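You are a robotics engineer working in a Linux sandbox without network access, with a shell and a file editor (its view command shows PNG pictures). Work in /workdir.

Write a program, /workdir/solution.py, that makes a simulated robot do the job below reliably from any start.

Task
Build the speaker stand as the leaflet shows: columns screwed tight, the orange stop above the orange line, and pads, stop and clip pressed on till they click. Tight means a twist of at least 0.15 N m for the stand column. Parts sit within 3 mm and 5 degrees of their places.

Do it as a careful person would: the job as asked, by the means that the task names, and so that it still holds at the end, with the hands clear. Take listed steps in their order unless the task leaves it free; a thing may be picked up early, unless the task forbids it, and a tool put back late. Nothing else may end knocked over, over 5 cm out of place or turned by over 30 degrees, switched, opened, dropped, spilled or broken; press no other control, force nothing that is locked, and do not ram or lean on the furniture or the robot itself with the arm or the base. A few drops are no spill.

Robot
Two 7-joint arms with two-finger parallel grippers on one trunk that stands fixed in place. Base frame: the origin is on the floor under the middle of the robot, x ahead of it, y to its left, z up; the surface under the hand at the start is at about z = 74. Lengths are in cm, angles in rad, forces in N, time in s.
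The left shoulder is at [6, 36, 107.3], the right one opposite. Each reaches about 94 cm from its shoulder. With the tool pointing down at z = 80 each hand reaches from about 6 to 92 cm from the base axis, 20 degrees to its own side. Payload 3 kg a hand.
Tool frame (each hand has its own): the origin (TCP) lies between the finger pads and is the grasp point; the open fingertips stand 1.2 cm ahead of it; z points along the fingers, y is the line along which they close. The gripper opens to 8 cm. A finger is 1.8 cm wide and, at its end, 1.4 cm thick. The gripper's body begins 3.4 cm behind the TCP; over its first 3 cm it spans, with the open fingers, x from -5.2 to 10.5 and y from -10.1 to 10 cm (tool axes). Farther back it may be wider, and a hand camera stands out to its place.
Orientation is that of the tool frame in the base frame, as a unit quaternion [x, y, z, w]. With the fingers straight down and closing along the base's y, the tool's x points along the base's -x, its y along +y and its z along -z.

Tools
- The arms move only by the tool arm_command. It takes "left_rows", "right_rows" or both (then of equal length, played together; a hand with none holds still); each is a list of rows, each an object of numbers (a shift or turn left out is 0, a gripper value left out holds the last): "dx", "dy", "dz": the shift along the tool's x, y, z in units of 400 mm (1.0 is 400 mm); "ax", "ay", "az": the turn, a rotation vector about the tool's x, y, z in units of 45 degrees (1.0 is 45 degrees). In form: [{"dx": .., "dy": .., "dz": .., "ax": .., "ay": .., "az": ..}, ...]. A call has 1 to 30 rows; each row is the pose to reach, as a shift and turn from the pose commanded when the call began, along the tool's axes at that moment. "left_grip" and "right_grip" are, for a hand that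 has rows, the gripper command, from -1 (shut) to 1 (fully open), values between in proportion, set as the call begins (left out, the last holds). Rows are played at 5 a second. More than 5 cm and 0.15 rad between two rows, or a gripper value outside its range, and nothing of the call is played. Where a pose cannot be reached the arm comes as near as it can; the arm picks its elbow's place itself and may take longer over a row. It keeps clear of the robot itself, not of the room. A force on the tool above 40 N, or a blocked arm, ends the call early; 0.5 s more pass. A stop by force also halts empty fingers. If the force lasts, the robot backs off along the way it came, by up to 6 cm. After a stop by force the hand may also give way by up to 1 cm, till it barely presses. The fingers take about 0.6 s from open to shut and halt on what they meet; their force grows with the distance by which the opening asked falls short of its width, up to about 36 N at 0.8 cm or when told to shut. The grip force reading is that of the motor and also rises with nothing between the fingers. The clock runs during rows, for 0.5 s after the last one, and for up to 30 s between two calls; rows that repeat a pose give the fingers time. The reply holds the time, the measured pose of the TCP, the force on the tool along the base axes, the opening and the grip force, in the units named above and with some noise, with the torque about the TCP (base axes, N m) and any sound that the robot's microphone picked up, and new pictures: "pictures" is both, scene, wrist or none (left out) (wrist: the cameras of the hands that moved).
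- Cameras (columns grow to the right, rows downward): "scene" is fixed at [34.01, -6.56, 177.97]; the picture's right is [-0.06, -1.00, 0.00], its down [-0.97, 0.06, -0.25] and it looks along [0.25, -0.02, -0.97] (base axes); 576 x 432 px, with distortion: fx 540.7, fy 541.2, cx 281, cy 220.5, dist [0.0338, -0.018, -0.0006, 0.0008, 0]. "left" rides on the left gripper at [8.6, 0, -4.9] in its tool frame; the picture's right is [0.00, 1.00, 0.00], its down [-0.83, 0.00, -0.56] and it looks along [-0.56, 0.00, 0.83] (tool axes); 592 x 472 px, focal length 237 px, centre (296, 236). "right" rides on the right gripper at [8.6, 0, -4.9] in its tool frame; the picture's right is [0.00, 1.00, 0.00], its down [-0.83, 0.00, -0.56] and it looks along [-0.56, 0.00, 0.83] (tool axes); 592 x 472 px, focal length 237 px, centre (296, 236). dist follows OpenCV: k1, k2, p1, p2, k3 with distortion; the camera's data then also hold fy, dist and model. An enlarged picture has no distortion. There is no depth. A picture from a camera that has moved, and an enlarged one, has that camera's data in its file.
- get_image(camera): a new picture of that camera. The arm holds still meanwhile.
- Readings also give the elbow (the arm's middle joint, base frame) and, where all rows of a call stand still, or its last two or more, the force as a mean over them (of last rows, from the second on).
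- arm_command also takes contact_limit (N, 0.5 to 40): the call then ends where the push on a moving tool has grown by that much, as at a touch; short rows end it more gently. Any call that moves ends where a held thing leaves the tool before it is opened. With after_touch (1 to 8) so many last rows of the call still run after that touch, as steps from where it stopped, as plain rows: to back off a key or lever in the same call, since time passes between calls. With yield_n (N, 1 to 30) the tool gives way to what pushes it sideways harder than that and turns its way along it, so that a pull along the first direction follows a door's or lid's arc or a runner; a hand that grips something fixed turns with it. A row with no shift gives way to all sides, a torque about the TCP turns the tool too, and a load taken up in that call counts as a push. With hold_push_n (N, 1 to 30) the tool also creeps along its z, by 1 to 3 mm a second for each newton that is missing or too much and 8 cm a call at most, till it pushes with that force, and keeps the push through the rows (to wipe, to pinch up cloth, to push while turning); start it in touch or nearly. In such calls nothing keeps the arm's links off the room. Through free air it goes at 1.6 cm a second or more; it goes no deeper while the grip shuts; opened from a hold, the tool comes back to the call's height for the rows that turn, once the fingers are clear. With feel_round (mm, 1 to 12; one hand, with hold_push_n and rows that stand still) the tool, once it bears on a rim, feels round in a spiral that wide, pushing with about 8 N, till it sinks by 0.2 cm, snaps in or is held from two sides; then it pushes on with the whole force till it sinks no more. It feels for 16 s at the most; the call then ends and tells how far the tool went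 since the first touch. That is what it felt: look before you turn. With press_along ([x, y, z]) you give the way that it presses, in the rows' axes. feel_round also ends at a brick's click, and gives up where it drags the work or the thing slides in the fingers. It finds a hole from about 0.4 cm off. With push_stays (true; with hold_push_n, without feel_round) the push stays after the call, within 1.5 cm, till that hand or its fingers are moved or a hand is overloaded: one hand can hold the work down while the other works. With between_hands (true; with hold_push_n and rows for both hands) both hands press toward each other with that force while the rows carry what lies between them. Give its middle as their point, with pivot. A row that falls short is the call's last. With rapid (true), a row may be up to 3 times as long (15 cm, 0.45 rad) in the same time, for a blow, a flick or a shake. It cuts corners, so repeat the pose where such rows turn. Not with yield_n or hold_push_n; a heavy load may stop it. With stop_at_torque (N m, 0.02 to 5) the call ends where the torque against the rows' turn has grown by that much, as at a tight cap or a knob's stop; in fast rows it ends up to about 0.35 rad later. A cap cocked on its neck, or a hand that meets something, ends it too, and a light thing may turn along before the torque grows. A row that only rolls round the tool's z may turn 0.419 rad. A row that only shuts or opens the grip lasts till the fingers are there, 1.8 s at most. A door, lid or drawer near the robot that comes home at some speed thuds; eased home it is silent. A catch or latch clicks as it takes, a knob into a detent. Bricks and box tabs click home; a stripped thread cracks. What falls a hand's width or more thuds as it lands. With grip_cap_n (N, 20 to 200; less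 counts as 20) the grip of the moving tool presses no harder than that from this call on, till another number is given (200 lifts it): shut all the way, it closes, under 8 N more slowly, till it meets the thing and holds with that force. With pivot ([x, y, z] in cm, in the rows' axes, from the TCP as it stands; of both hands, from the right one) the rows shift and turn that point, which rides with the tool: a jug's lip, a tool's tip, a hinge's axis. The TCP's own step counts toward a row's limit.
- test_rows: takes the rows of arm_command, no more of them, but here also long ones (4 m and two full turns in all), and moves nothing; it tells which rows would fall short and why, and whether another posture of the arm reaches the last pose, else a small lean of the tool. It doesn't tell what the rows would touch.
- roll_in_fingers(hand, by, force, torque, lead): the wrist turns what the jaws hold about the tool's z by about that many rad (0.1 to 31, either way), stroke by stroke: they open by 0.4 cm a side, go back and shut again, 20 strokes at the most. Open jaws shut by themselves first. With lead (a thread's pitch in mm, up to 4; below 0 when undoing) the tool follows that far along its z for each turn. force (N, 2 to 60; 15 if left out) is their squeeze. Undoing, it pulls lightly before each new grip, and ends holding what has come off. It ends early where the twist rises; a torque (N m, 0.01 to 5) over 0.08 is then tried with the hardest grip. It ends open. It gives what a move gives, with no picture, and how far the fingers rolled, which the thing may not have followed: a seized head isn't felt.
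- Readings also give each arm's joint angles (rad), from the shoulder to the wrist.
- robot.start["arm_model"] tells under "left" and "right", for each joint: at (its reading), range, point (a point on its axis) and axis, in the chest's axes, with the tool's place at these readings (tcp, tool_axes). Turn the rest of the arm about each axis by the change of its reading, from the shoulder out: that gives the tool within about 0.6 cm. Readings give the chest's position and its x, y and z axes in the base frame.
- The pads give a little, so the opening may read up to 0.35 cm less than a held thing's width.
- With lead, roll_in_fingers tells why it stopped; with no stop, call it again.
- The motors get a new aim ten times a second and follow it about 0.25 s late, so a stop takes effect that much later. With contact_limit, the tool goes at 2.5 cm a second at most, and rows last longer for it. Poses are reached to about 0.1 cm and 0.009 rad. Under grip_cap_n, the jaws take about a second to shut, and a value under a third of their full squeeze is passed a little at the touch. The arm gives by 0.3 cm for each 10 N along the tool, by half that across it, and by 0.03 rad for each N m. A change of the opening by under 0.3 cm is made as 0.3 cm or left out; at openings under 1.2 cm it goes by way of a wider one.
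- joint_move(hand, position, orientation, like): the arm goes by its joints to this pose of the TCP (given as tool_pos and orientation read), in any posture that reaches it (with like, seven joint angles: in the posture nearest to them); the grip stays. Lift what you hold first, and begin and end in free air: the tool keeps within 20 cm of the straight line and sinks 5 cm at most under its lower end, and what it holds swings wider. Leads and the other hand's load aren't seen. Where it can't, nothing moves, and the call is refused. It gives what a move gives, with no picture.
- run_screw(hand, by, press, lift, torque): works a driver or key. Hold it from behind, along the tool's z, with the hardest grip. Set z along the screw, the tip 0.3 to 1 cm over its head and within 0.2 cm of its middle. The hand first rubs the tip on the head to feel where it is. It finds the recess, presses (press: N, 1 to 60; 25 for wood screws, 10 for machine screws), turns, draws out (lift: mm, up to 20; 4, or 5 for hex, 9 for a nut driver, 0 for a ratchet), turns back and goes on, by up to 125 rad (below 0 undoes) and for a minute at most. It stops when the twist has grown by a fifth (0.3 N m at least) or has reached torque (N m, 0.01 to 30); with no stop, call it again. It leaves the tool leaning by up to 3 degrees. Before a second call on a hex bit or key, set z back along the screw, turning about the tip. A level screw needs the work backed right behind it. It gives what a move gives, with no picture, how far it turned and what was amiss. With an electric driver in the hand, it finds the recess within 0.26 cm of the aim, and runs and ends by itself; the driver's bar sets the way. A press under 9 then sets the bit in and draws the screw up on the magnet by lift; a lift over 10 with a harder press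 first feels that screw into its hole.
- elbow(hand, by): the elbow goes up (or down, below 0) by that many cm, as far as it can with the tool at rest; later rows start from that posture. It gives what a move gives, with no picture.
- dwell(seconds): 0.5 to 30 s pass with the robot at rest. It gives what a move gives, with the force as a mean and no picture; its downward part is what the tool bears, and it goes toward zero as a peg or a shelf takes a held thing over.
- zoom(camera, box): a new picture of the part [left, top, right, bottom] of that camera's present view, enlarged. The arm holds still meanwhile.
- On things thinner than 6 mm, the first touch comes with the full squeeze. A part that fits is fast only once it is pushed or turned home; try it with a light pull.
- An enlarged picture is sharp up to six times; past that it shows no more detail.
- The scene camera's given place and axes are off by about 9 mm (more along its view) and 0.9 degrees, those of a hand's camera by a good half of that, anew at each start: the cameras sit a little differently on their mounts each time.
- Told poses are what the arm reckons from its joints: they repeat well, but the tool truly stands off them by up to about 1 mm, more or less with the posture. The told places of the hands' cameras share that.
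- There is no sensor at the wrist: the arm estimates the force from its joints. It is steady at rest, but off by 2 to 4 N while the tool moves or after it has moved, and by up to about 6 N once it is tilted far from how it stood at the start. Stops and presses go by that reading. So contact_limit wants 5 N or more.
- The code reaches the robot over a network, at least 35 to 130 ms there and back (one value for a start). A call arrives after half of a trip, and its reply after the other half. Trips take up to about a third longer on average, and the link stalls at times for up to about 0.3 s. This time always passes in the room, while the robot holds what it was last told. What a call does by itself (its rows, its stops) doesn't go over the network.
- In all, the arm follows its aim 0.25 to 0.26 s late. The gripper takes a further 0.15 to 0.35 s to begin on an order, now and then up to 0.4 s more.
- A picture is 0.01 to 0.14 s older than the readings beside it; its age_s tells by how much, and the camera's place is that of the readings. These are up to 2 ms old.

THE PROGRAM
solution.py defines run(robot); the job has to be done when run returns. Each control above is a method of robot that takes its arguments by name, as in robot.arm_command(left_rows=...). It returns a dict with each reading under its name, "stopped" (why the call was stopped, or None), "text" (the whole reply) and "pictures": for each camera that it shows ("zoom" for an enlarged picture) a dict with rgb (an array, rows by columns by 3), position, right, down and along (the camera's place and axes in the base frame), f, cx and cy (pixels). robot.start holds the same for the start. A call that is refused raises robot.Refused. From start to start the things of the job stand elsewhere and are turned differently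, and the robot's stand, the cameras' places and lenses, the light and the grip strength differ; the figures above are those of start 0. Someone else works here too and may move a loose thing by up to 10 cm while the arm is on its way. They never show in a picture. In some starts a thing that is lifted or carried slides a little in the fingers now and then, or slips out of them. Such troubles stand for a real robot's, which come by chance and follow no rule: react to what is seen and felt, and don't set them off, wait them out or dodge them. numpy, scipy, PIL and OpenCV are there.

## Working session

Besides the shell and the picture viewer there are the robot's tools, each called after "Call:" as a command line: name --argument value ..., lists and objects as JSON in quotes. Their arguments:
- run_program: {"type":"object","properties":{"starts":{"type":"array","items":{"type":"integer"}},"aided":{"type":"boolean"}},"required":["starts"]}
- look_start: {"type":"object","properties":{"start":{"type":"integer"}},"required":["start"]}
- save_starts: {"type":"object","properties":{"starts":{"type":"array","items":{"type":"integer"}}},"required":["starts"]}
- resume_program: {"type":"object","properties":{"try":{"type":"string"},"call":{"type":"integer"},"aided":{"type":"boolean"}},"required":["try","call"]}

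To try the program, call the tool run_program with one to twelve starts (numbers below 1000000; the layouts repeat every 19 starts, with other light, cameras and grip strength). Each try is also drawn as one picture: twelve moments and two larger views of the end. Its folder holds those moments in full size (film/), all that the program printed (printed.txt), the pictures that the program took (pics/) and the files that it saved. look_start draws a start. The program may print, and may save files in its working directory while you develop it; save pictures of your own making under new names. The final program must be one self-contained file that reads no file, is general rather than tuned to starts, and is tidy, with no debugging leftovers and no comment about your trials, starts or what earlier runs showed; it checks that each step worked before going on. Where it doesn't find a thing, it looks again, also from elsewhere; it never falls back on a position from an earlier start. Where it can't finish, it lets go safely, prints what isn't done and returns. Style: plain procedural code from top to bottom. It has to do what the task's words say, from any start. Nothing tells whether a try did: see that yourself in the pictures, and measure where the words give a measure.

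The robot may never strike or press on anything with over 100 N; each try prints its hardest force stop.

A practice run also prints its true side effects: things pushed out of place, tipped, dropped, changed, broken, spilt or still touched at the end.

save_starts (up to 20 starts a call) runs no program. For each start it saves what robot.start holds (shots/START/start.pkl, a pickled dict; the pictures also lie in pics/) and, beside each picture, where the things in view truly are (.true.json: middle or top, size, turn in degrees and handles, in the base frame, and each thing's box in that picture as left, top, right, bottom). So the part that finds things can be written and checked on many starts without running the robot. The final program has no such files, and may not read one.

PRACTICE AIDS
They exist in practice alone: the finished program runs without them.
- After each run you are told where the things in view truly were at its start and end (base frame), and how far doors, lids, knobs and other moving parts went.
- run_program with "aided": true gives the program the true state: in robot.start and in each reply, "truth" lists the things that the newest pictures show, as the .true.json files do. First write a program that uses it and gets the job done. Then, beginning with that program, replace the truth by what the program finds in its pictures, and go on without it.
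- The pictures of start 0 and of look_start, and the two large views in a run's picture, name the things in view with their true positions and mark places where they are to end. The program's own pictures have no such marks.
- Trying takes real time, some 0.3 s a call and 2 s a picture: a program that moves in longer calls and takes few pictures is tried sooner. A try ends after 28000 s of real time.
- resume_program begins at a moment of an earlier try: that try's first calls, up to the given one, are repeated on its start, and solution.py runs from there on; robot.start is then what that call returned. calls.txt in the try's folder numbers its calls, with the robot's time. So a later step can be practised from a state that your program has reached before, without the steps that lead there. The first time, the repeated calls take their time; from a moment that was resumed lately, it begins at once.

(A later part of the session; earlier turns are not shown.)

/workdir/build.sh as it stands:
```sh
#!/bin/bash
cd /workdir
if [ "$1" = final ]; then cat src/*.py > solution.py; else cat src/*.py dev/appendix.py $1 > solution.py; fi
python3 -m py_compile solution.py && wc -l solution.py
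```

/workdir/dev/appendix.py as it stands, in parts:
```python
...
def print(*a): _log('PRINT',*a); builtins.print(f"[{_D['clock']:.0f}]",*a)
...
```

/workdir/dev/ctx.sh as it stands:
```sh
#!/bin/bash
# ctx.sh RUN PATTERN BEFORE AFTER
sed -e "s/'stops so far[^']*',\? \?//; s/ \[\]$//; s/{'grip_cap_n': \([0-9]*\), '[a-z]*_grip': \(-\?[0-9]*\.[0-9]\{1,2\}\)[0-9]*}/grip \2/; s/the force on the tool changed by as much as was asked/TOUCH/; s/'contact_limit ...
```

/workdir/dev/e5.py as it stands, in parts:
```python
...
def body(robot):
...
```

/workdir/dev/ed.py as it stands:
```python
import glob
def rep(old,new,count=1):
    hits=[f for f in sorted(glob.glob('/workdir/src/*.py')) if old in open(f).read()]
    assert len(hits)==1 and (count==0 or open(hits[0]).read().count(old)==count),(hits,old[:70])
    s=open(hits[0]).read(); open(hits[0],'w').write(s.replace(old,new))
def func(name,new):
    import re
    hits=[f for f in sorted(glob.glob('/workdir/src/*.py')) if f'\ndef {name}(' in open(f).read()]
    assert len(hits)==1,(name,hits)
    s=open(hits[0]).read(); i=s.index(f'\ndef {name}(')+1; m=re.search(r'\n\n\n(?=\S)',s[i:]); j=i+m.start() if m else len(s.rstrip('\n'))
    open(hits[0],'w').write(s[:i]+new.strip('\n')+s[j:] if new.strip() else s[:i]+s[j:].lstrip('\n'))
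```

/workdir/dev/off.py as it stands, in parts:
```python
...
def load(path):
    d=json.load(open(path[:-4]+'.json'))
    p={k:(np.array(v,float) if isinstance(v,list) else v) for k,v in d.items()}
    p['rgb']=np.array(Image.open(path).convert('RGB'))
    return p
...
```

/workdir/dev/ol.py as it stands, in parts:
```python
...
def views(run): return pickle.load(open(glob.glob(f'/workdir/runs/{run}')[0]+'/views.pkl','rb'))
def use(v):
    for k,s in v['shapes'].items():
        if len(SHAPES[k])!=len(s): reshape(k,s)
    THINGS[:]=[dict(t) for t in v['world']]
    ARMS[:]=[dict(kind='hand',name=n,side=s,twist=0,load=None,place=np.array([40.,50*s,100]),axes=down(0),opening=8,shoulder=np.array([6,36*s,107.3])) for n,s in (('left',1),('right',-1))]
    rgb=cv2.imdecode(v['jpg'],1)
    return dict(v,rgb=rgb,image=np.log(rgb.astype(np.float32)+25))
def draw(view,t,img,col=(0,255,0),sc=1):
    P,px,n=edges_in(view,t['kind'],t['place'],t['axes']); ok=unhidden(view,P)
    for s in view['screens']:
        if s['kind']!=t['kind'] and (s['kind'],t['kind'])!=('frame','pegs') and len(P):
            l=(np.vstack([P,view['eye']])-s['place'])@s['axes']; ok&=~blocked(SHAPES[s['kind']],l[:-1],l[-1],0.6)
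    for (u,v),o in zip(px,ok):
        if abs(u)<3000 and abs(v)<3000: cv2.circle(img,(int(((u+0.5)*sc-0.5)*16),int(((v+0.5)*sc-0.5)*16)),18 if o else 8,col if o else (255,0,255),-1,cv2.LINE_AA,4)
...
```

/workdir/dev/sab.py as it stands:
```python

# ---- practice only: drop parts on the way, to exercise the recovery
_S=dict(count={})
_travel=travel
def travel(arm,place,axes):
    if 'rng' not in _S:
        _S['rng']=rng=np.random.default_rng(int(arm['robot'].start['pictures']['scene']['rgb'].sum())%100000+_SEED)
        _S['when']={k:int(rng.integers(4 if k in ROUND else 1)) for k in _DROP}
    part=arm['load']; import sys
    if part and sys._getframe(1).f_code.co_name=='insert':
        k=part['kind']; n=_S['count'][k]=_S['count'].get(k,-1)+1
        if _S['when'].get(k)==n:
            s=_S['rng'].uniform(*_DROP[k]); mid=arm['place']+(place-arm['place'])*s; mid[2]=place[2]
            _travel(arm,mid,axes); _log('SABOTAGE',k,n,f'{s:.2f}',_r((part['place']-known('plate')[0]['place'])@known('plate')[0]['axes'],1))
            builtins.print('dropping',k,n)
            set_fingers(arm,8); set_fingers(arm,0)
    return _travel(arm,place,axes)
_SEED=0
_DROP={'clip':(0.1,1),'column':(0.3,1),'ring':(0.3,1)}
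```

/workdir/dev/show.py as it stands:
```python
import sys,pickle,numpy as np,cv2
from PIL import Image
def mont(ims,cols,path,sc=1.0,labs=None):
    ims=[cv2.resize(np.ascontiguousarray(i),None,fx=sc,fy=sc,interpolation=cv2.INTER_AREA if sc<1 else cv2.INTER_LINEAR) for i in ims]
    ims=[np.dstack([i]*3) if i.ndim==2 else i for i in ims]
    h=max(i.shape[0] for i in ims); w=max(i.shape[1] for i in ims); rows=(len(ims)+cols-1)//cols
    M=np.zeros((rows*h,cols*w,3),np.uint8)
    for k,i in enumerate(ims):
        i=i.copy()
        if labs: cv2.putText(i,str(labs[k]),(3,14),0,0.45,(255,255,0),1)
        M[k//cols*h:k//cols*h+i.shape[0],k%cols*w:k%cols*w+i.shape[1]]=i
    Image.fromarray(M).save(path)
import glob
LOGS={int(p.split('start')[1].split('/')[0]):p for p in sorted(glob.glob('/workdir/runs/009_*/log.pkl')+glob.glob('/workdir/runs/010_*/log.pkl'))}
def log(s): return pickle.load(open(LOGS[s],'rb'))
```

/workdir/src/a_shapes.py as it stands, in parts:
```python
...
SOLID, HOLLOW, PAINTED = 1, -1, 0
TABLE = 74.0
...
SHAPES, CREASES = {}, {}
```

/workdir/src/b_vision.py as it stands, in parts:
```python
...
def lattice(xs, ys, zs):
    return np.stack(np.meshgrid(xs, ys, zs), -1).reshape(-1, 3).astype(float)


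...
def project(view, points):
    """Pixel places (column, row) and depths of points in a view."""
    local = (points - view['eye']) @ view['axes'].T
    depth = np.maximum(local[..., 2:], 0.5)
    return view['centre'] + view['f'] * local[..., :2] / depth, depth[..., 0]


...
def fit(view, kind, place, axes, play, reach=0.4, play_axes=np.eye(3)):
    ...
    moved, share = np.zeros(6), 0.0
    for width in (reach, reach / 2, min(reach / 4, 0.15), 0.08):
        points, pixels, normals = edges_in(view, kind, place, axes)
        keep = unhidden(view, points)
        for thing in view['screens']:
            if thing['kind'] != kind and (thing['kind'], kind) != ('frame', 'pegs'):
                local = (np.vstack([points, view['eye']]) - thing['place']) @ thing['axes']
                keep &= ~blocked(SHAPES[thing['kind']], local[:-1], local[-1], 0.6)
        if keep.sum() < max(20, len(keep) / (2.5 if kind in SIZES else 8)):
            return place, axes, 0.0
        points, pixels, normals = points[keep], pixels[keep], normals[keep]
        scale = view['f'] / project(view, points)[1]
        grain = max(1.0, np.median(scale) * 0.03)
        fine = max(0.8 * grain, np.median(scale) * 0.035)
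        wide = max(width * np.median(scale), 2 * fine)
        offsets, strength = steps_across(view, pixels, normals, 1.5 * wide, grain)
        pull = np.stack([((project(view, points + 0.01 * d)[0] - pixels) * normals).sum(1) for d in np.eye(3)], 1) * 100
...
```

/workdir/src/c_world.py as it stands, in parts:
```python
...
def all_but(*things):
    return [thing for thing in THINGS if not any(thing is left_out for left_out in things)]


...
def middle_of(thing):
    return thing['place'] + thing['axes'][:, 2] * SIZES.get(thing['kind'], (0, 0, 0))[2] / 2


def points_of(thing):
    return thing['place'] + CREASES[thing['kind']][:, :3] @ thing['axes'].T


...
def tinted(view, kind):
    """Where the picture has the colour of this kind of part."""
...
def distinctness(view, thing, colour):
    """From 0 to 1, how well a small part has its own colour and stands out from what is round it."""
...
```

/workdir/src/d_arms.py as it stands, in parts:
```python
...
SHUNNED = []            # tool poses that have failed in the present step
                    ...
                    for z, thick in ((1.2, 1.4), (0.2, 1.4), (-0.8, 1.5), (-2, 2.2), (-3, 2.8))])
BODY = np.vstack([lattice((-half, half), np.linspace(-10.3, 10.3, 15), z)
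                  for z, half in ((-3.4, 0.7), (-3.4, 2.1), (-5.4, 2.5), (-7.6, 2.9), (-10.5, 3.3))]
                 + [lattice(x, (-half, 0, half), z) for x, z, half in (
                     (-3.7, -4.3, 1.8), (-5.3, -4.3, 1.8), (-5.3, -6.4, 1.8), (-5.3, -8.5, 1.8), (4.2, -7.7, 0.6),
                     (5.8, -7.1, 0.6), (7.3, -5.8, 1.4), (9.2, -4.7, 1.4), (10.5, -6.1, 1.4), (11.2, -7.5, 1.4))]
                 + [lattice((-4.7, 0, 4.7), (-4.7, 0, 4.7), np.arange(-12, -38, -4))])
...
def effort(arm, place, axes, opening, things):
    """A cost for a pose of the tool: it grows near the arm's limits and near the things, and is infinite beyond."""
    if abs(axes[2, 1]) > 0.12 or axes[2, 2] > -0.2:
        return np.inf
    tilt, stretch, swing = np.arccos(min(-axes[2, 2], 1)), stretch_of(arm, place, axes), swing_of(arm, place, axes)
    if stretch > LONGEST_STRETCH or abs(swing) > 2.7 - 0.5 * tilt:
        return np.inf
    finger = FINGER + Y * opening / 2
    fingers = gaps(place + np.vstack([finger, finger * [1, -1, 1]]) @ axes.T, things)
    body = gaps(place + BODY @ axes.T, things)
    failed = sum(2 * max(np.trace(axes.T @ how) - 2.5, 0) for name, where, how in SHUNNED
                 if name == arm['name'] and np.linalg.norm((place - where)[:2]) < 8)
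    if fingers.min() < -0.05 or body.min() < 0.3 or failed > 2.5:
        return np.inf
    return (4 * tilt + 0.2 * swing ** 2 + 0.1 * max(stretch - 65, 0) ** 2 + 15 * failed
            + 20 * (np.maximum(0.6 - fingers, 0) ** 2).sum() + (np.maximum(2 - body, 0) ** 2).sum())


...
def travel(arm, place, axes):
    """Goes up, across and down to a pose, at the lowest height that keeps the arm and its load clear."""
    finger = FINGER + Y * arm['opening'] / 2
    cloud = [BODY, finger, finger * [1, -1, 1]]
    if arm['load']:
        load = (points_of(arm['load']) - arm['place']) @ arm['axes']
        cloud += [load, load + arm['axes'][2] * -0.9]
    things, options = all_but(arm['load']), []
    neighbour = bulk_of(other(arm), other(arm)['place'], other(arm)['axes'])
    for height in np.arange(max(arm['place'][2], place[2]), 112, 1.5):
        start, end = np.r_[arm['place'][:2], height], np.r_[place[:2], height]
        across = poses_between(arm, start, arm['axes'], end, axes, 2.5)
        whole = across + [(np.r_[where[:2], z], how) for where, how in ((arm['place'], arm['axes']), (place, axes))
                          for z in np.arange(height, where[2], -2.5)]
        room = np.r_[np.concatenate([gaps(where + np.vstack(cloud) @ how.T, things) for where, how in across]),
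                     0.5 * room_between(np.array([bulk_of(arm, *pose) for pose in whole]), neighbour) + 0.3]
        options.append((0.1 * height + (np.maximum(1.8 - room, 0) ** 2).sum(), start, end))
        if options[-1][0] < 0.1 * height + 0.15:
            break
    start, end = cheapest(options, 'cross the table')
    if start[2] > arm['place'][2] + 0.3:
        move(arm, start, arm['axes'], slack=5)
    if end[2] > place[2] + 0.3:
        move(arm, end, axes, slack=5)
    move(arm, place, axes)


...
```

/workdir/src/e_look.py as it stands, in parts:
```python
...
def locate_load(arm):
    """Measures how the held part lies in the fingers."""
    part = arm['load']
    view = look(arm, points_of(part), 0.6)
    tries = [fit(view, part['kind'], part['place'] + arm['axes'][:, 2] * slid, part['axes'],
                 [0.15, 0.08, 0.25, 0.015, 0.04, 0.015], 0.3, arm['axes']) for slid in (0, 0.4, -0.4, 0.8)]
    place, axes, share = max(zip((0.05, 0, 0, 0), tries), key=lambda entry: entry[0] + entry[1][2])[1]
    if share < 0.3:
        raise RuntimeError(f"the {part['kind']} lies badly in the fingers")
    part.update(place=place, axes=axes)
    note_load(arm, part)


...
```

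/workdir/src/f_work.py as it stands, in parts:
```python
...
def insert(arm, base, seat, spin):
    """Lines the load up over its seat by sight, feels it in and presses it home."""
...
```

```bash
cd /workdir; grep -v "^ *[0-9.]* #[0-9]*       \." runs/027_start108/out.txt | awk '$1>150 && $1<500' | cut -c1-250; echo; grep -h "SABOTAGE\|plan take" runs/027_start101/out.txt | head -8; dev/ctx.sh 027_start105 "did not get" 8 2 230
```

```text
 170.7 #94   scan clip v16 n=61 0.83 [56.2, -21.8, 75.4] err [0.04, 0.13, 0.02] dyaw -2.0 tilt 0.0/0 | 0.60 [49.4, -31.8, 75.3] err [-6.74, -11.32, -1.5] dyaw 63.5 tilt 90.0/0 | 0.55 [56.3, -20.2, 76.2] err [0.82, 0.46, -0.6] dyaw 89.4 tilt 89.9/0
 170.7 #94   plan take the clip 0.2 right [56.2, -21.8, 75.4] yaw 120 tilt 0.00 -> yaw 89 tilt 0.00 w 1.6
 199.4 #98    see clip v17 share 0.91 moved [0.03, -0.11, -0.03] err [0.07, 0.01, -0.01] dyaw -0.4 tilt 0.1/0
 200.3 #100    see clip v18 share 0.92 moved [-0.0, 0.04, -0.02] err [0.07, 0.05, -0.03] dyaw -0.3 tilt 0.2/0
 206.4 #105    held clip v19 shares [0.8, 0.77, 0.59, 0.43] moved [-0.06, -0.16, 0.05] offset [-0.03, -0.11, 2.28] err [0.06, 0.15, -0.06] dyaw -0.2 tilt 0.7/0
 209.0 #107 SABOTAGE clip 0 0.52 [-1.5, 5.8, 3.7]
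 212.4 #109 PRINT Trying again: the clip slipped out of the fingers.
 229.9 #117   scan clip v20 n=63 0.62 [53.9, -18.8, 76.7] err [0.03, 0.08, 0.0] dyaw 42.5 tilt 90.0/90 | 0.40 [51.3, -19.4, 76.7] err [-1.62, -0.76, 0.01] dyaw 61.4 tilt 89.9/90 | 0.37 [43.7, -24.0, 75.3] err [-10.1, -7.9, -1.4] dyaw 1.7 tilt 89.9/90
 229.9 #117    see clip v21 share 0.11 moved [-0.45, -0.49, -0.1] err [-0.38, -3.2, 3.76] dyaw -13.1 tilt 0.4/90
 229.9 #117    seat clip [-0.16, -2.41, 1.29] tilt 90.0 OFF
 229.9 #117   plan take the clip 13.6 right [53.9, -18.8, 76.7] yaw 91 tilt 1.05 -> yaw 89 tilt -0.52 w 1.6
 259.4 #121    see clip v22 share 0.99 moved [-0.02, 0.06, 0.01] err [0.05, 0.13, 0.01] dyaw 66.6 tilt 90.0/90
 260.3 #123    see clip v23 share 0.99 moved [0.02, 0.02, 0.01] err [0.07, 0.15, 0.02] dyaw 89.8 tilt 90.0/90
 265.4 #126    seat clip [-0.08, -2.41, 1.31] tilt 90.0 OFF
 266.4 #128    held clip v24 shares [0.0, 0.0, 0.0, 0.21] moved [0.0, 0.0, 0.0] offset [0.71, 0.0, 2.96] err [0.1, 0.19, -0.03] dyaw 65.4 tilt 90.0/90
 266.4 #128 PRINT Trying again: the clip lies badly in the fingers.
 285.6 #139   scan clip v25 n=70 0.63 [53.9, -16.0, 76.7] err [0.1, 0.06, 0.0] dyaw -4.1 tilt 90.1/90 | 0.38 [54.9, -18.7, 76.2] err [1.0, 0.23, -0.47] dyaw -84.1 tilt 89.9/90 | 0.37 [68.1, -15.5, 76.7] err [14.35, 0.63, 0.02] dyaw 21.9 tilt 89.9/90
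 285.6 #139    see clip v26 share 0.61 moved [0.11, -0.11, 0.01] err [0.05, 0.05, 0.0] dyaw -29.0 tilt 90.2/90
 285.6 #139    seat clip [-0.18, -2.45, 1.3] tilt 90.2 OFF
 285.6 #139   plan take the clip 6.8 left [53.9, -18.8, 76.7] yaw -88 tilt -0.53 -> yaw -165 tilt 0.79 w 1.6
 323.2 #145    see clip v27 share 0.81 moved [-0.11, -0.06, -0.06] err [0.04, -0.0, -0.06] dyaw -18.1 tilt 90.4/90
 324.3 #147    see clip v28 share 0.85 moved [-0.02, -0.1, -0.02] err [0.02, -0.11, -0.08] dyaw -17.0 tilt 90.4/90
 331.5 #152 PRINT Trying again: the clip slipped out of the fingers.
 344.1 #158   scan clip v29 n=66 0.58 [54.0, -17.1, 76.7] err [0.06, 0.1, 0.01] dyaw 1.3 tilt 90.1/90 | 0.41 [37.6, -24.1, 75.3] err [-15.02, -8.42, -1.4] dyaw -20.4 tilt 90.0/90 | 0.37 [56.4, -10.3, 76.7] err [1.47, 4.46, 0.01] dyaw -39.7 tilt 89.9/
 344.1 #158    see clip v30 share 0.40 moved [-0.8, 1.27, -0.31] err [-1.15, -0.55, 3.97] dyaw 2.8 tilt 90.3/90
 344.1 #158   plan take the clip 8.8 right [54.0, -17.1, 76.7] yaw 89 tilt 1.05 -> yaw 89 tilt -0.52 w 1.6
 373.2 #162    see clip v31 share 0.99 moved [-0.01, 0.04, 0.01] err [0.08, 0.14, 0.02] dyaw 3.8 tilt 90.1/90
 374.2 #164    see clip v32 share 0.99 moved [0.02, -0.02, 0.01] err [0.1, 0.12, 0.02] dyaw 7.4 tilt 90.1/90
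 380.1 #169    held clip v33 shares [0.0, 0.0, 0.0, 0.0] moved [0.0, 0.0, 0.0] offset [0.62, 0.01, 2.3] err [0.01, 0.11, -0.02] dyaw -6.2 tilt 90.0/90
 380.1 #169 PRINT Trying again: the clip lies badly in the fingers.
 397.3 #180   scan clip v34 n=51 0.61 [54.2, -17.0, 76.7] err [0.08, 0.08, 0.02] dyaw -17.8 tilt 90.0/90 | 0.56 [43.7, -19.5, 75.3] err [-10.35, -5.2, -1.4] dyaw -10.3 tilt 90.0/90 | 0.47 [43.7, -22.1, 75.3] err [-10.34, -7.82, -1.41] dyaw -34.1 tilt
 397.3 #180    see clip v35 share 0.57 moved [-0.19, -0.15, -0.17] err [-0.33, -0.09, 1.28] dyaw 73.9 tilt 89.9/90
 397.3 #180   plan take the clip 8.7 right [54.2, -17.0, 76.7] yaw 92 tilt 1.05 -> yaw 89 tilt -0.52 w 1.6
 427.4 #184    see clip v36 share 0.98 moved [-0.07, 0.06, 0.01] err [0.1, 0.14, 0.03] dyaw -25.7 tilt 90.0/90
 428.3 #186    see clip v37 share 0.99 moved [0.02, -0.01, 0.01] err [0.12, 0.13, 0.03] dyaw -26.6 tilt 89.9/90
 434.5 #191    held clip v38 shares [0.0, 0.0, 0.0, 0.0] moved [0.0, 0.0, 0.0] offset [0.65, -0.0, 2.29] err [-0.02, 0.26, -0.03] dyaw 70.4 tilt 89.9/90
 434.5 #191 PRINT Trying again: the clip lies badly in the fingers.
 453.9 #202   scan clip v39 n=58 0.65 [54.3, -17.2, 76.7] err [0.1, 0.13, 0.02] dyaw -43.9 tilt 90.0/90 | 0.56 [43.8, -19.3, 75.3] err [-10.43, -4.81, -1.4] dyaw -89.1 tilt 90.0/90 | 0.54 [43.8, -22.2, 75.3] err [-10.44, -7.68, -1.4] dyaw -37.3 tilt 
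 453.9 #202    see clip v40 share 0.65 moved [0.12, -0.14, 0.05] err [0.09, 0.12, 0.07] dyaw -51.5 tilt 89.9/90
 453.9 #202   plan take the clip 8.5 right [54.3, -17.2, 76.8] yaw 90 tilt 1.05 -> yaw 89 tilt -0.52 w 1.6
 485.5 #206    see clip v41 share 0.99 moved [-0.01, 0.05, 0.0] err [0.13, 0.17, 0.07] dyaw -53.0 tilt 89.9/90
 486.5 #208    see clip v42 share 0.99 moved [-0.0, -0.0, -0.01] err [0.13, 0.16, 0.06] dyaw -54.3 tilt 89.9/90
 492.7 #213    held clip v43 shares [0.0, 0.0, 0.0, 0.0] moved [0.0, 0.0, 0.0] offset [0.73, -0.0, 2.33] err [0.01, 0.11, 0.07] dyaw 74.1 tilt 89.9/91
 492.7 #213 PRINT Trying again: the clip lies badly in the fingers.

 122.1 #72   plan take the clip 56.0
 154.9 #85   plan take the clip 11.6 right [58.8, -43.4, 75.2] yaw -71 tilt -0.26 -> yaw 90 tilt 1.05 w 2.6000000000000005
 222.2 #106   plan take the clip 0.2 right [52.4, -9.4, 75.4] yaw 92 tilt -0.00 -> yaw 8 tilt 0.00 w 2.6000000000000005
 259.4 #119 SABOTAGE clip 0 0.25 [-2.7, 4.3, 3.7]
 269.7 #126   plan take the clip 11.7 right [54.7, -9.8, 76.2] yaw -170 tilt -0.26 -> yaw 90 tilt 1.05 w 2.6000000000000005
 338.3 #147   plan take the clip 0.3 right [52.4, -9.3, 75.4] yaw 92 tilt 0.00 -> yaw 8 tilt 0.00 w 2.6000000000000005
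 389.3 #173   plan take the column 0.0 left [59.5, 6.0, 75.4] yaw -75 tilt -0.00 -> yaw -96 tilt 0.00 w 2.4
 548.6 #216   plan take the column 0.0 left [59.3, 12.0, 75.4] yaw -75 tilt -0.00 -> yaw -111 tilt 0.00 w 2.4
 149.3 #83. r 1 grip -1.0 [62.6, -50.94, 76.24] yaw -34 tilt -0.27 F [0.1, -0.1, 0.8] o 2.57 
 150.3 #84. r 2  [62.53, -50.92, 78.67] yaw -34 tilt -0.27 F [0.5, -1.2, -1.0] o 2.57 
 151.2 #85. r 1  [62.51, -50.97, 81.44] yaw -34 tilt -0.26 F [0.6, 0.0, -1.0] o 2.57 
 156.4 #86. r 23  [60.82, -17.78, 81.63] yaw 72 tilt 0.86 F [-0.3, -0.4, -1.3] o 2.57 
 157.9 #87. r 4  [60.06, -11.48, 81.48] yaw 91 tilt 1.05 F [0.0, -0.4, -2.1] o 2.57 
 158.7 #88. r 1  [60.17, -11.15, 80.59] yaw 90 tilt 0.99 F [-1.3, -1.4, 12.1] o 2.57 
 159.5 #89. r 1  [60.18, -11.24, 80.55] yaw 90 tilt 0.99 F [-1.8, 0.3, 25.0] o 2.57 
 160.3 #90. r 1  [60.15, -11.24, 80.58] yaw 90 tilt 0.99 F [-1.4, -2.1, 36.4] o 2.57 
 160.3 #90 PRINT Trying again: the right hand did not get to its place.
 161.3 #91. r 2  [60.07, -11.42, 81.93] yaw 90 tilt 1.08 F [-1.5, -1.7, 13.2] o 2.57 
 162.4 #92. r 2  [59.95, -11.56, 83.82] yaw 90 tilt 1.16 F [0.4, -0.5, -2.3] o 2.57 
```

```bash
cd /workdir; python3 dev/ol.py a 3 0.7 027_start108 19 23 24 28 33 38; awk '$1>259 && $1<333' runs/027_start108/out.txt | grep "\. [lr]" | cut -c1-220
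```

```text
 259.4 #120       . r 1 {'grip_cap_n': 200, 'right_grip': -0.32499999999999996} [53.89, -15.97, 83.52] yaw 91 tilt 1.05 F [-1.0, -1.0, 0.7] o 2.69 
 260.3 #122       . r 1  [53.83, -15.87, 83.53] yaw 90 tilt 1.05 F [0.3, -0.6, -0.5] o 2.69 
 261.2 #124       . r 1  [53.86, -15.92, 80.92] yaw 90 tilt 1.05 F [-1.9, -1.2, -1.5] o 2.69 
 264.2 #125       . r 12 {'contact_limit': 10} [53.86, -15.79, 77.58] yaw 90 tilt 1.05 F [-0.6, 0.0, -0.4] o 2.69 
 265.4 #126       . r 1 {'grip_cap_n': 200, 'right_grip': -1.0} [53.88, -15.84, 77.61] yaw 90 tilt 1.04 F [0.0, -2.0, -0.2] o 1.54 
 266.4 #127       . r 2  [53.91, -15.8, 80.06] yaw 90 tilt 1.04 F [-1.2, 0.1, 0.6] o 1.54 
 267.6 #129       . r 2  [53.88, -15.79, 82.62] yaw 90 tilt 1.04 F [1.4, -0.5, -1.1] o 1.54 
 268.6 #130       . r 2  [53.86, -15.83, 85.06] yaw 90 tilt 1.04 F [-1.0, -1.0, 0.0] o 1.54 
 269.4 #131       . r 1  [53.86, -15.8, 85.07] yaw 90 tilt 1.04 F [-1.3, -1.7, -0.8] o 1.54 
 270.4 #132       . r 2  [53.94, -15.81, 80.23] yaw 90 tilt 1.04 F [-0.6, -2.3, 0.1] o 1.54 
 275.1 #133       . r 20 {'contact_limit': 6} [53.82, -15.82, 77.57] yaw 90 tilt 1.05 F [-0.8, -1.4, -0.1] o 1.54 ['the force on the tool changed by as much as was asked']
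 276.1 #134       . r 1 {'grip_cap_n': 200, 'right_grip': -0.33999999999999997} [53.83, -15.82, 77.57] yaw 90 tilt 1.05 F [-0.7, -1.5, -0.6] o 2.62 
 277.7 #135       . r 5  [53.88, -15.9, 83.58] yaw 90 tilt 1.04 F [-1.0, 0.7, -0.9] o 2.62 
 280.2 #136       . r 7  [53.92, -15.97, 102.26] yaw 90 tilt 1.04 F [0.7, -0.7, -1.7] o 2.62 
 284.2 #137       . r 17  [52.09, -19.81, 102.18] yaw 20 tilt 0.15 F [0.8, -1.3, -1.6] o 2.62 
 285.6 #138       . r 1 {'grip_cap_n': 200, 'right_grip': 1.0} [52.11, -19.79, 102.2] yaw 20 tilt 0.15 F [1.4, -1.3, -2.2] o 8.01 
 313.6 #140       . r 11  [39.98, -50.01, 102.19] yaw 0 tilt -0.00 F [0.4, 1.8, -0.1] o 8.01 
 314.4 #141       . r 1  [40.0, -49.99, 99.97] yaw -0 tilt 0.01 F [3.3, -0.5, 0.0] o 8.01 
 320.0 #142       . l 23  [53.84, -16.9, 100.08] yaw -88 tilt -0.53 F [0.4, 0.6, 0.4] o 8.01 
 321.8 #143       . l 6  [53.8, -16.85, 83.63] yaw -88 tilt -0.53 F [-0.5, 0.6, -0.3] o 8.01 
 323.2 #144       . l 1 {'grip_cap_n': 200, 'left_grip': -0.32499999999999996} [53.83, -16.82, 83.64] yaw -88 tilt -0.52 F [-0.3, 0.0, -0.3] o 2.73 
 324.3 #146       . l 1  [53.91, -16.94, 83.59] yaw -92 tilt -0.53 F [0.4, 0.4, -0.6] o 2.73 
 325.2 #148       . l 1  [53.74, -17.12, 80.93] yaw -91 tilt -0.54 F [0.2, 0.1, 0.6] o 2.73 
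 328.2 #149       . l 12 {'contact_limit': 10} [53.93, -17.03, 77.57] yaw -92 tilt -0.53 F [-0.4, 0.8, 1.5] o 2.73 
 329.4 #150       . l 1 {'grip_cap_n': 200, 'left_grip': -1.0} [53.93, -17.03, 77.58] yaw -92 tilt -0.53 F [0.2, 0.7, 1.2] o 1.61 
 330.4 #151       . l 2  [53.88, -17.01, 80.05] yaw -92 tilt -0.53 F [-0.3, 1.0, -0.6] o 1.61 
 331.5 #152       . l 1  [53.9, -17.04, 81.94] yaw -92 tilt -0.53 F [0.5, 0.5, -1.2] o 0.0 ['the held thing left the tool']
```

View /workdir/pics/a.png

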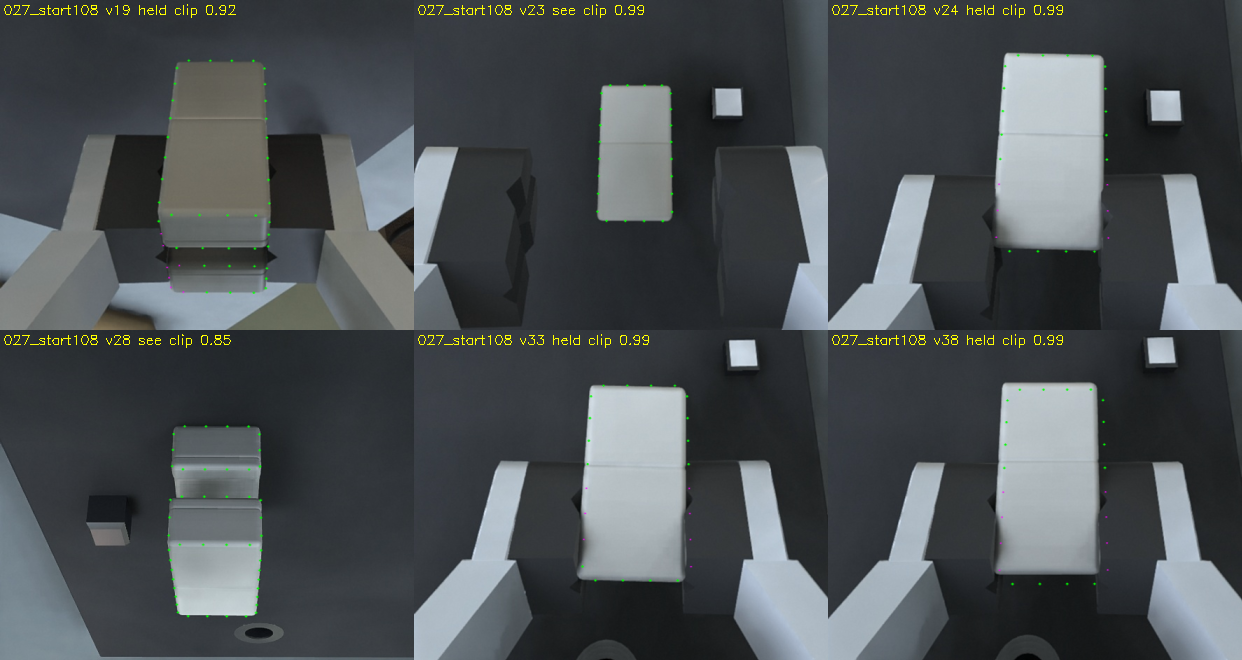

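```bash
cd /workdir; cat > /tmp/s.py <<'E'
import sys; sys.path.insert(0,'/workdir/dev')
from ol import *
V=views('027_start108'); ims=[]
for i in (16,34,39):
    v=use(V[i]); im=v['rgb'].copy(); col=tinted(v,'clip')
    for t in v['things']: draw(v,t,im); print(i,np.round(t['place'],1),round(t['share'],2),round(distinctness(v,t,col),2))
    ims+= [im,np.dstack([col*255]*3).astype(np.uint8)]
mont(ims[2:],2,'/workdir/pics/a.png',1.1)
E
python3 /tmp/s.py
```

```text
16 [ 56.2 -21.8  75.4] 0.83 1.0
16 [ 49.4 -31.8  75.3] 0.6 1.0
16 [ 56.3 -20.2  76.2] 0.55 1.0
34 [ 54.2 -17.   76.7] 0.61 1.0
34 [ 43.7 -19.5  75.3] 0.56 0.81
34 [ 43.7 -22.1  75.3] 0.47 0.74
39 [ 54.3 -17.2  76.7] 0.65 1.0
39 [ 43.8 -19.3  75.3] 0.56 0.84
39 [ 43.8 -22.2  75.3] 0.54 0.94
```

View /workdir/pics/a.png

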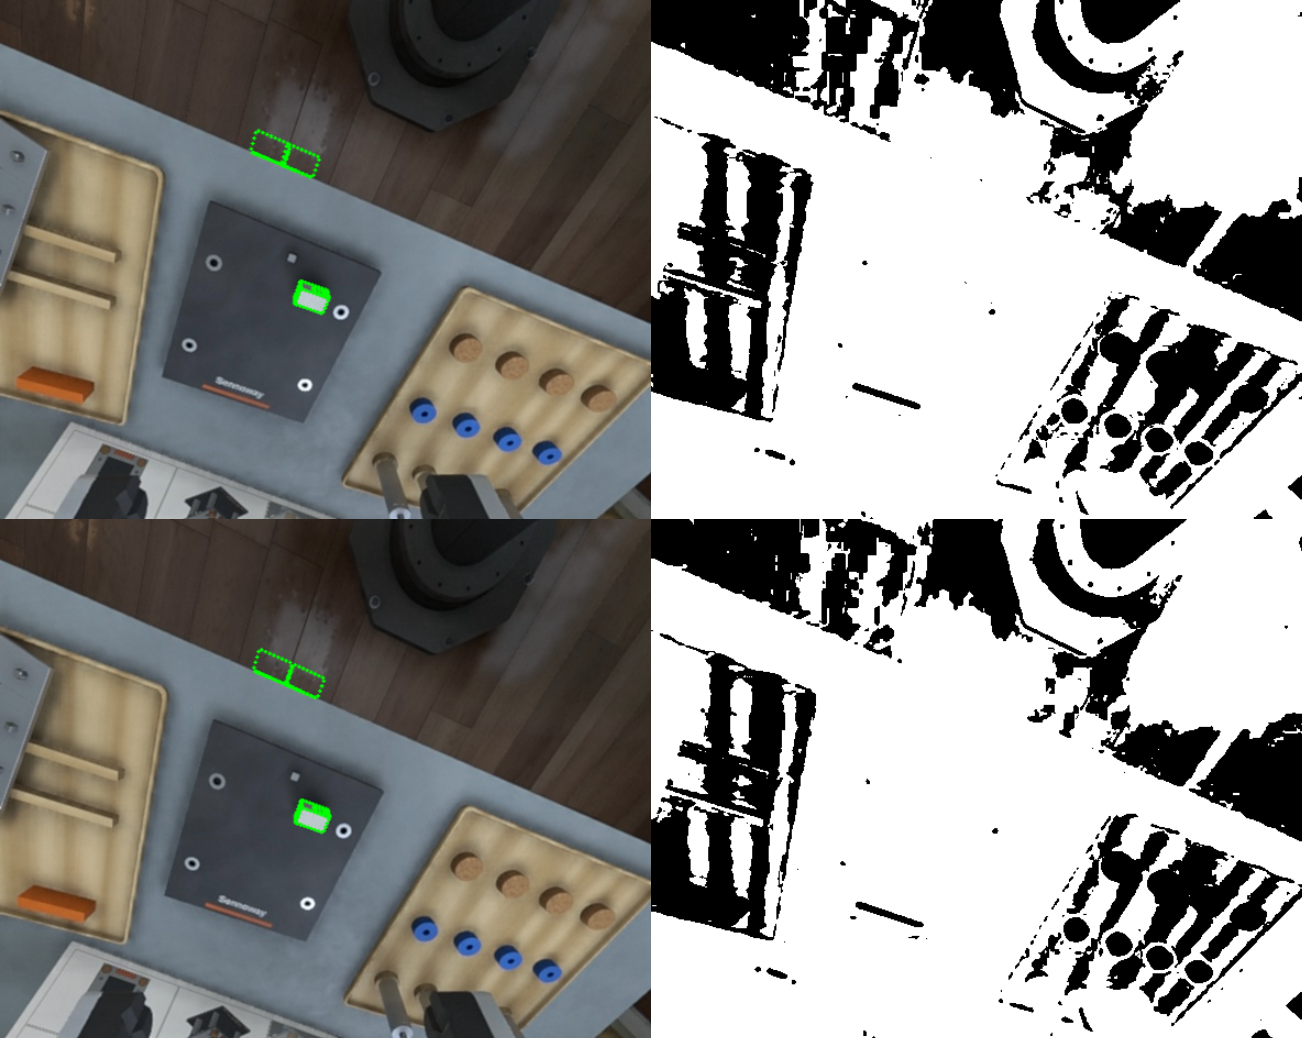

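```bash
cd /workdir; cat > /tmp/s.py <<'E'
import sys; sys.path.insert(0,'/workdir/dev')
from ol import *
T=[];F=[]
for f in sorted(glob.glob('/workdir/runs/0[12]*/views.pkl')):
    try: V=pickle.load(open(f,'rb'))
    except Exception: continue
    for i,v in enumerate(V):
        if v['tag']=='scan' and v.get('args',[0])[0]=='clip' and v['truth']:
            tr=[x for x in v['truth'] if x['name']=='cable clip']
            im=np.log(cv2.imdecode(v['jpg'],1).astype(np.float32)+25)
            for t in v['things']:
                if t['share']<0.4: continue
                px=project(v,points_of(t))[0]; body=cv2.fillConvexPoly(np.zeros(im.shape[:2],np.uint8),cv2.convexHull(px.astype(np.int32)),1)>0
                d=np.linalg.norm(middle_of(t)-tr[0]['centre']) if tr else 99
                if body.sum()<5: continue
                r=(round(float(np.median(im[...,1][body])),2),round(float(np.median(im[...,1])),2),round(t['share'],2))
                (T if d<0.6 else F if d>3 else []).append(r)
print(len(T),sorted(T)[:12]); print(len(F),sorted(F))
E
python3 /tmp/s.py
```

```text
75 [(4.45, 4.75, np.float64(0.66)), (4.54, 4.33, np.float64(0.69)), (4.58, 4.81, np.float64(0.7)), (4.64, 4.68, np.float64(0.84)), (4.66, 4.64, np.float64(0.75)), (4.73, 4.8, np.float64(0.66)), (4.74, 4.7, np.float64(0.61)), (4.74, 4.74, np.float64(0.8)), (4.75, 4.93, np.float64(0.75)), (4.77, 4.8, np.float64(0.67)), (4.8, 4.98, np.float64(0.73)), (4.82, 4.79, np.float64(0.72))]
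112 [(4.28, 4.68, np.float64(0.58)), (4.29, 4.33, np.float64(0.48)), (4.32, 4.74, np.float64(0.58)), (4.34, 4.48, np.float64(0.67)), (4.34, 4.74, np.float64(0.66)), (4.38, 4.62, np.float64(0.41)), (4.43, 4.74, np.float64(0.56)), (4.45, 4.72, np.float64(0.47)), (4.45, 4.85, np.float64(0.5)), (4.47, 4.48, np.float64(0.71)), (4.47, 4.57, np.float64(0.71)), (4.47, 4.83, np.float64(0.49)), (4.48, 4.72, np.float64(0.63)), (4.48, 4.73, np.float64(0.54)), (4.48, 4.75, np.float64(0.44)), (4.49, 4.72, np.float64(0.56)), (4.49, 4.75, np.float64(0.52)), (4.49, 4.83, np.float64(0.58)), (4.49, 4.86, np.float64(0.65)), (4.5, 4.96, np.float64(0.59)), (4.5, 4.99, np.float64(0.66)), (4.51, 4.73, np.float64(0.56)), (4.52, 4.74, np.float64(0.45)), (4.52, 4.74, np.float64(0.69)), (4.52, 4.97, np.float64(0.63)), (4.53, 4.92, np.float64(0.43)), (4.54, 4.57, np.float64(0.67)), (4.54, 4.74, np.float64(0.54)), (4.54, 4.74, np.float64(0.68)), (4.54, 4.81, np.float64(0.58)), (4.54, 4.83, np.float64(0.42)), (4.55, 4.53, np.float64(0.6)), (4.55, 4.53, np.float64(0.75)), (4.55, 4.78, np.float64(0.66)), (4.57, 4.83, np.float64(0.49)), (4.57, 4.86, np.float64(0.67)), (4.57, 4.96, np.float64(0.63)), (4.58, 4.74, np.float64(0.51)), (4.6, 4.85, np.float64(0.56)), (4.6, 4.86, np.float64(0.64)), (4.61, 4.7, np.float64(0.57)), (4.61, 4.75, np.float64(0.64)), (4.62, 4.75, np.float64(0.62)), (4.62, 4.84, np.float64(0.41)), (4.62, 4.86, np.float64(0.5)), (4.62, 4.88, np.float64(0.46)), (4.62, 4.93, np.float64(0.42)), (4.63, 4.7, np.float64(0.61)), (4.63, 4.82, np.float64(0.65)), (4.63, 4.99, np.float64(0.57)), (4.64, 4.8, np.float64(0.53)), (4.64, 4.81, np.float64(0.51)), (4.64, 4.84, np.float64(0.42)), (4.65, 4.8, np.float64(0.54)), (4.65, 4.83, np.float64(0.47)), (4.66, 4.8, np.float64(0.53)), (4.66, 4.97, np.float64(0.63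)), (4.67, 4.81, np.float64(0.45)), (4.7, 4.33, np.float64(0.5)), (4.7, 4.73, np.float64(0.41)), (4.7, 4.81, np.float64(0.53)), (4.7, 4.81, np.float64(0.6)), (4.71, 4.81, np.float64(0.51)), (4.72, 4.97, np.float64(0.55)), (4.72, 4.98, np.float64(0.54)), (4.72, 4.98, np.float64(0.55)), (4.72, 4.98, np.float64(0.61)), (4.73, 4.8, np.float64(0.65)), (4.73, 4.83, np.float64(0.64)), (4.73, 4.88, np.float64(0.5)), (4.73, 4.98, np.float64(0.57)), (4.74, 4.79, np.float64(0.59)), (4.74, 4.79, np.float64(0.62)), (4.74, 4.93, np.float64(0.47)), (4.74, 4.97, np.float64(0.46)), (4.74, 4.97, np.float64(0.63)), (4.75, 4.93, np.float64(0.49)), (4.77, 4.82, np.float64(0.55)), (4.78, 4.97, np.float64(0.63)), (4.79, 4.82, np.float64(0.58)), (4.8, 4.84, np.float64(0.41)), (4.8, 4.85, np.float64(0.51)), (4.8, 4.96, np.float64(0.56)), (4.8, 4.97, np.float64(0.67)), (4.8, 4.99, np.float64(0.55)), (4.8, 5.01, np.float64(0.44)), (4.81, 4.84, np.float64(0.41)), (4.81, 4.96, np.float64(0.63)), (4.81, 4.99, np.float64(0.56)), (4.82, 4.85, np.float64(0.54)), (4.84, 4.88, np.float64(0.5)), (4.84, 5.08, np.float64(0.42)), (4.85, 4.99, np.float64(0.67)), (4.85, 5.08, np.float64(0.43)), (4.88, 4.96, np.float64(0.44)), (4.89, 4.93, np.float64(0.61)), (4.89, 5.01, np.float64(0.45)), (4.91, 4.97, np.float64(0.42)), (4.92, 5.1, np.float64(0.48)), (4.98, 4.86, np.float64(0.42)), (4.99, 4.91, np.float64(0.44)), (5.03, 4.79, np.float64(0.6)), (5.05, 4.91, np.float64(0.45)), (5.07, 4.72, np.float64(0.45)), (5.07, 4.74, np.float64(0.46)), (5.08, 4.74, np.float64(0.46)), (5.09, 4.91, np.float64(0.46)), (5.1, 4.81, np.float64(0.57)), (5.11, 4.78, np.float64(0.44)), (5.11, 4.81, np.float64(0.6)), (5.12, 4.81, np.float64(0.49)), (5.13, 4.82, np.float64(0.43))]
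```

```bash
cd /workdir; cat > /tmp/e.py <<'E'
import sys; sys.path.insert(0,'/workdir/dev')
from ed import *
s=open('/workdir/src/d_arms.py').read()
a=s.index('BODY = np.vstack'); b=s.index('BALLS = ')
s=s[:a]+'''BODY = np.array([(*middle, radius) for radius, *ranges in (  # the gripper's body, the camera and the wrist, as balls
    (0, (-2.1, 2.1), np.linspace(-10.3, 10.3, 15), -3.4), (0, (-2.7, 0, 2.7), (-10.3, 10.3), (-6, -10)),
    (2.3, 0, np.linspace(-8.1, 8.1, 13), -5.7), (3.1, 0, np.linspace(-7.3, 7.3, 9), (-8, -11)),
    (1.6, -4.1, (-0.8, 0.8), (-5.6, -7.5)), (1, 4.2, 0, -8.6), (1, 6.1, 0, -7.8), (2.2, 9.2, 0, -6.7),
    (4.9, 0, 0, np.arange(-13.5, -38, -2.5))) for middle in lattice(*ranges)])
'''+s[b:]
open('/workdir/src/d_arms.py','w').write(s)
func('gaps','''
def gaps(points, things, radii=0.0):
    """How near points, or balls round them, come to the table and to each solid of the things (below 0: how deep)."""
    found, near = [(points[:, 2] - radii).min() - TABLE], 3 + np.max(radii)
    for thing in things:
        local = (points - thing['place']) @ thing['axes']
        low, high = local.min(0), local.max(0)
        for role, is_round, middle, half in SHAPES[thing['kind']]:
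            if role == SOLID and (np.maximum(low - middle, middle - high) - half).max() < near:
                out = np.abs(local - middle)
                out = np.stack([np.hypot(out[:, 0], out[:, 1]), out[:, 2]], 1) - half[1:] if is_round else out - half
                found.append((np.linalg.norm(np.maximum(out, 0), axis=1) + np.minimum(out.max(1), 0) - radii).min())
    return np.array(found)
''')
rep('''    body = gaps(place + BODY @ axes.T, things)
''','''    body = gaps(place + BODY[:, :3] @ axes.T, things, BODY[:, 3])
''')
rep('''    cloud = [BODY, finger, finger * [1, -1, 1]]
''','''    cloud = [BODY[:, :3], finger, finger * [1, -1, 1]]
''')
rep('''    things, options = all_but(arm['load']), []
    neighbour''','''    cloud, things, options = np.vstack(cloud), all_but(arm['load']), []
    radii = np.pad(BODY[:, 3], (0, len(cloud) - len(BODY)))
    neighbour''')
rep('''gaps(where + np.vstack(cloud) @ how.T, things) for''','''gaps(where + cloud @ how.T, things, radii) for''')
rep('''if keep.sum() < max(20, len(keep) / (2.5''','''if keep.sum() < max(14, len(keep) / (2.5''')
rep('''    if share < 0.3:
        raise RuntimeError(f"the {part['kind']} lies badly''','''    if share < 0.3:
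        SHUNNED.append((arm['name'], arm['place'], arm['axes']))
        raise RuntimeError(f"the {part['kind']} lies badly''')
E
python3 /tmp/e.py; cat > /tmp/h.py <<'E'
import sys; sys.path.insert(0,'/workdir/dev')
from ol import *
H=pickle.load(open('/workdir/runs/026_start2/hand.pkl','rb')); ims=[]
for v,p,a in H[:4]:
    im=np.clip((np.exp(v['image'])-25)*1.5,0,255).astype(np.uint8).copy()
    px,d=project(v,p+BODY[:,:3]@a.T)
    for q,r in zip(px,BODY[:,3]*v['f']/d): cv2.circle(im,(int(q[0]),int(q[1])),max(1,int(r)),(0,255,0),1)
    ims.append(im[:,100:500])
mont([ims[0],ims[1],ims[3]],3,'/workdir/pics/a.png',1.0); print(len(BODY))
E
python3 /tmp/h.py;  awk '$1>120 && $1<150' runs/027_start101/out.txt | cut -c1-200 | head -40
```

```text
90
 120.5 #68       . l 3  [47.06, 15.33, 104.81] yaw -26 tilt 0.15 F [-0.3, 0.6, 0.3] o 8.0 
 122.1 #69       . l 1  [47.28, 15.47, 102.8] yaw -26 tilt 0.15 F [-0.6, 1.3, -0.2] o 8.0 
 122.1 #70   scan ring v11 n=8 0.85 [49.4, 23.7, 74.4] err [-0.05, 0.03, -0.02] tilt 0.0/0 | 0.82 [49.5, 17.7, 74.4] err [-0.06, 0.01, -0.02] tilt 0.0/0 | 0.81 [49.7, 11.7, 74.4] err [-0.05, 0.0, -0.0
 122.1 #71   scan pad v12 n=7 0.84 [40.7, 11.4, 74.4] err [-0.06, 0.01, -0.0] tilt 0.0/0 | 0.77 [40.9, 5.4, 74.4] err [-0.08, -0.01, 0.0] tilt 0.0/0 | 0.72 [40.3, 23.4, 74.4] err [-0.09, 0.01, -0.0] t
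 122.1 #72   scan column v13 n=26 0.72 [59.5, 6.0, 75.4] err [-0.0, -0.02, 0.03] tilt 0.1/0 | 0.68 [59.1, 18.0, 75.4] err [-0.0, 0.02, 0.03] tilt 0.1/0 | 0.68 [59.3, 12.0, 75.4] err [0.02, 0.01, 0.02]
 122.1 #72 MOUNT clip [58.1, -12.0, 75.4] real 153 cpu 42
 122.1 #72   plan take the clip 56.0
 130.6 #73       . l 12  [39.95, 49.97, 102.9] yaw -0 tilt -0.00 F [0.0, -0.4, -1.3] o 8.0 
 131.4 #74       . l 1  [39.98, 50.0, 100.0] yaw 0 tilt 0.00 F [-0.3, 0.9, 0.8] o 8.0 
 132.8 #75       . r 1 {'grip_cap_n': 200, 'right_grip': -1.0} [40.0, -49.92, 100.07] yaw -0 tilt -0.00 F [0.2, 0.3, 1.5] o 0.0 
 134.9 #76       . r 8  [59.73, -39.86, 100.05] yaw 45 tilt 0.00 F [0.0, -0.5, 0.8] o 0.0 
 137.7 #77       . r 7  [59.78, -39.92, 80.39] yaw 45 tilt -0.00 F [0.0, 1.0, 1.3] o 0.0 
 141.9 #78       . r 18 {'contact_limit': 6} [59.77, -39.98, 77.22] yaw 45 tilt -0.00 F [-0.5, 1.0, 1.7] o 0.0 ['the force on the tool changed by as much as was asked']
 143.5 #79       . r 5 {'hold_push_n': 6} [59.8, -39.99, 77.21] yaw 45 tilt -0.00 F [-1.8, 1.0, 6.8] o 0.0 
 146.7 #80       . r 13 {'hold_push_n': 6} [58.55, -42.02, 77.22] yaw 45 tilt -0.00 F [1.7, 1.5, 5.4] o 0.0 
 149.0 #81       . r 5  [58.55, -42.05, 82.97] yaw 45 tilt -0.00 F [-0.4, 0.0, 1.2] o 0.0 
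```

View /workdir/pics/a.png

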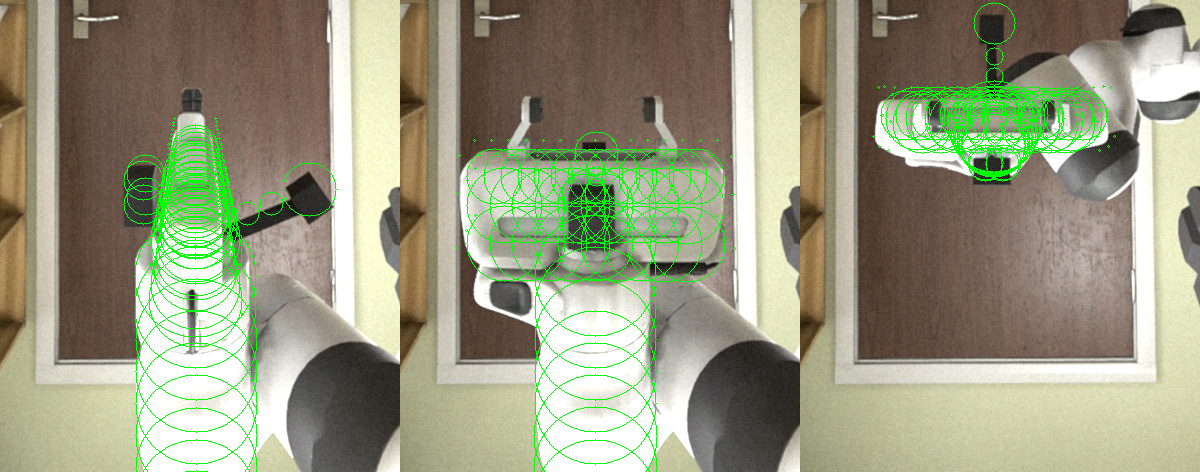

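```bash
cd /workdir; sed -i "s/^_DROP=.*/_DROP={'clip':(0.1,1),'column':(0.2,1),'ring':(0.5,1),'frame':(0,0.4),'pad':(0.1,0.6),'stop':(0.1,0.6)}/" dev/sab.py; ./build.sh dev/sab.py; (timeout 1500 python3 dev/plan.py clip,column,ring,frame,pad,stop $(seq 0 18) > /tmp/p1 2>&1 &)
```

```text
1322 solution.py
```

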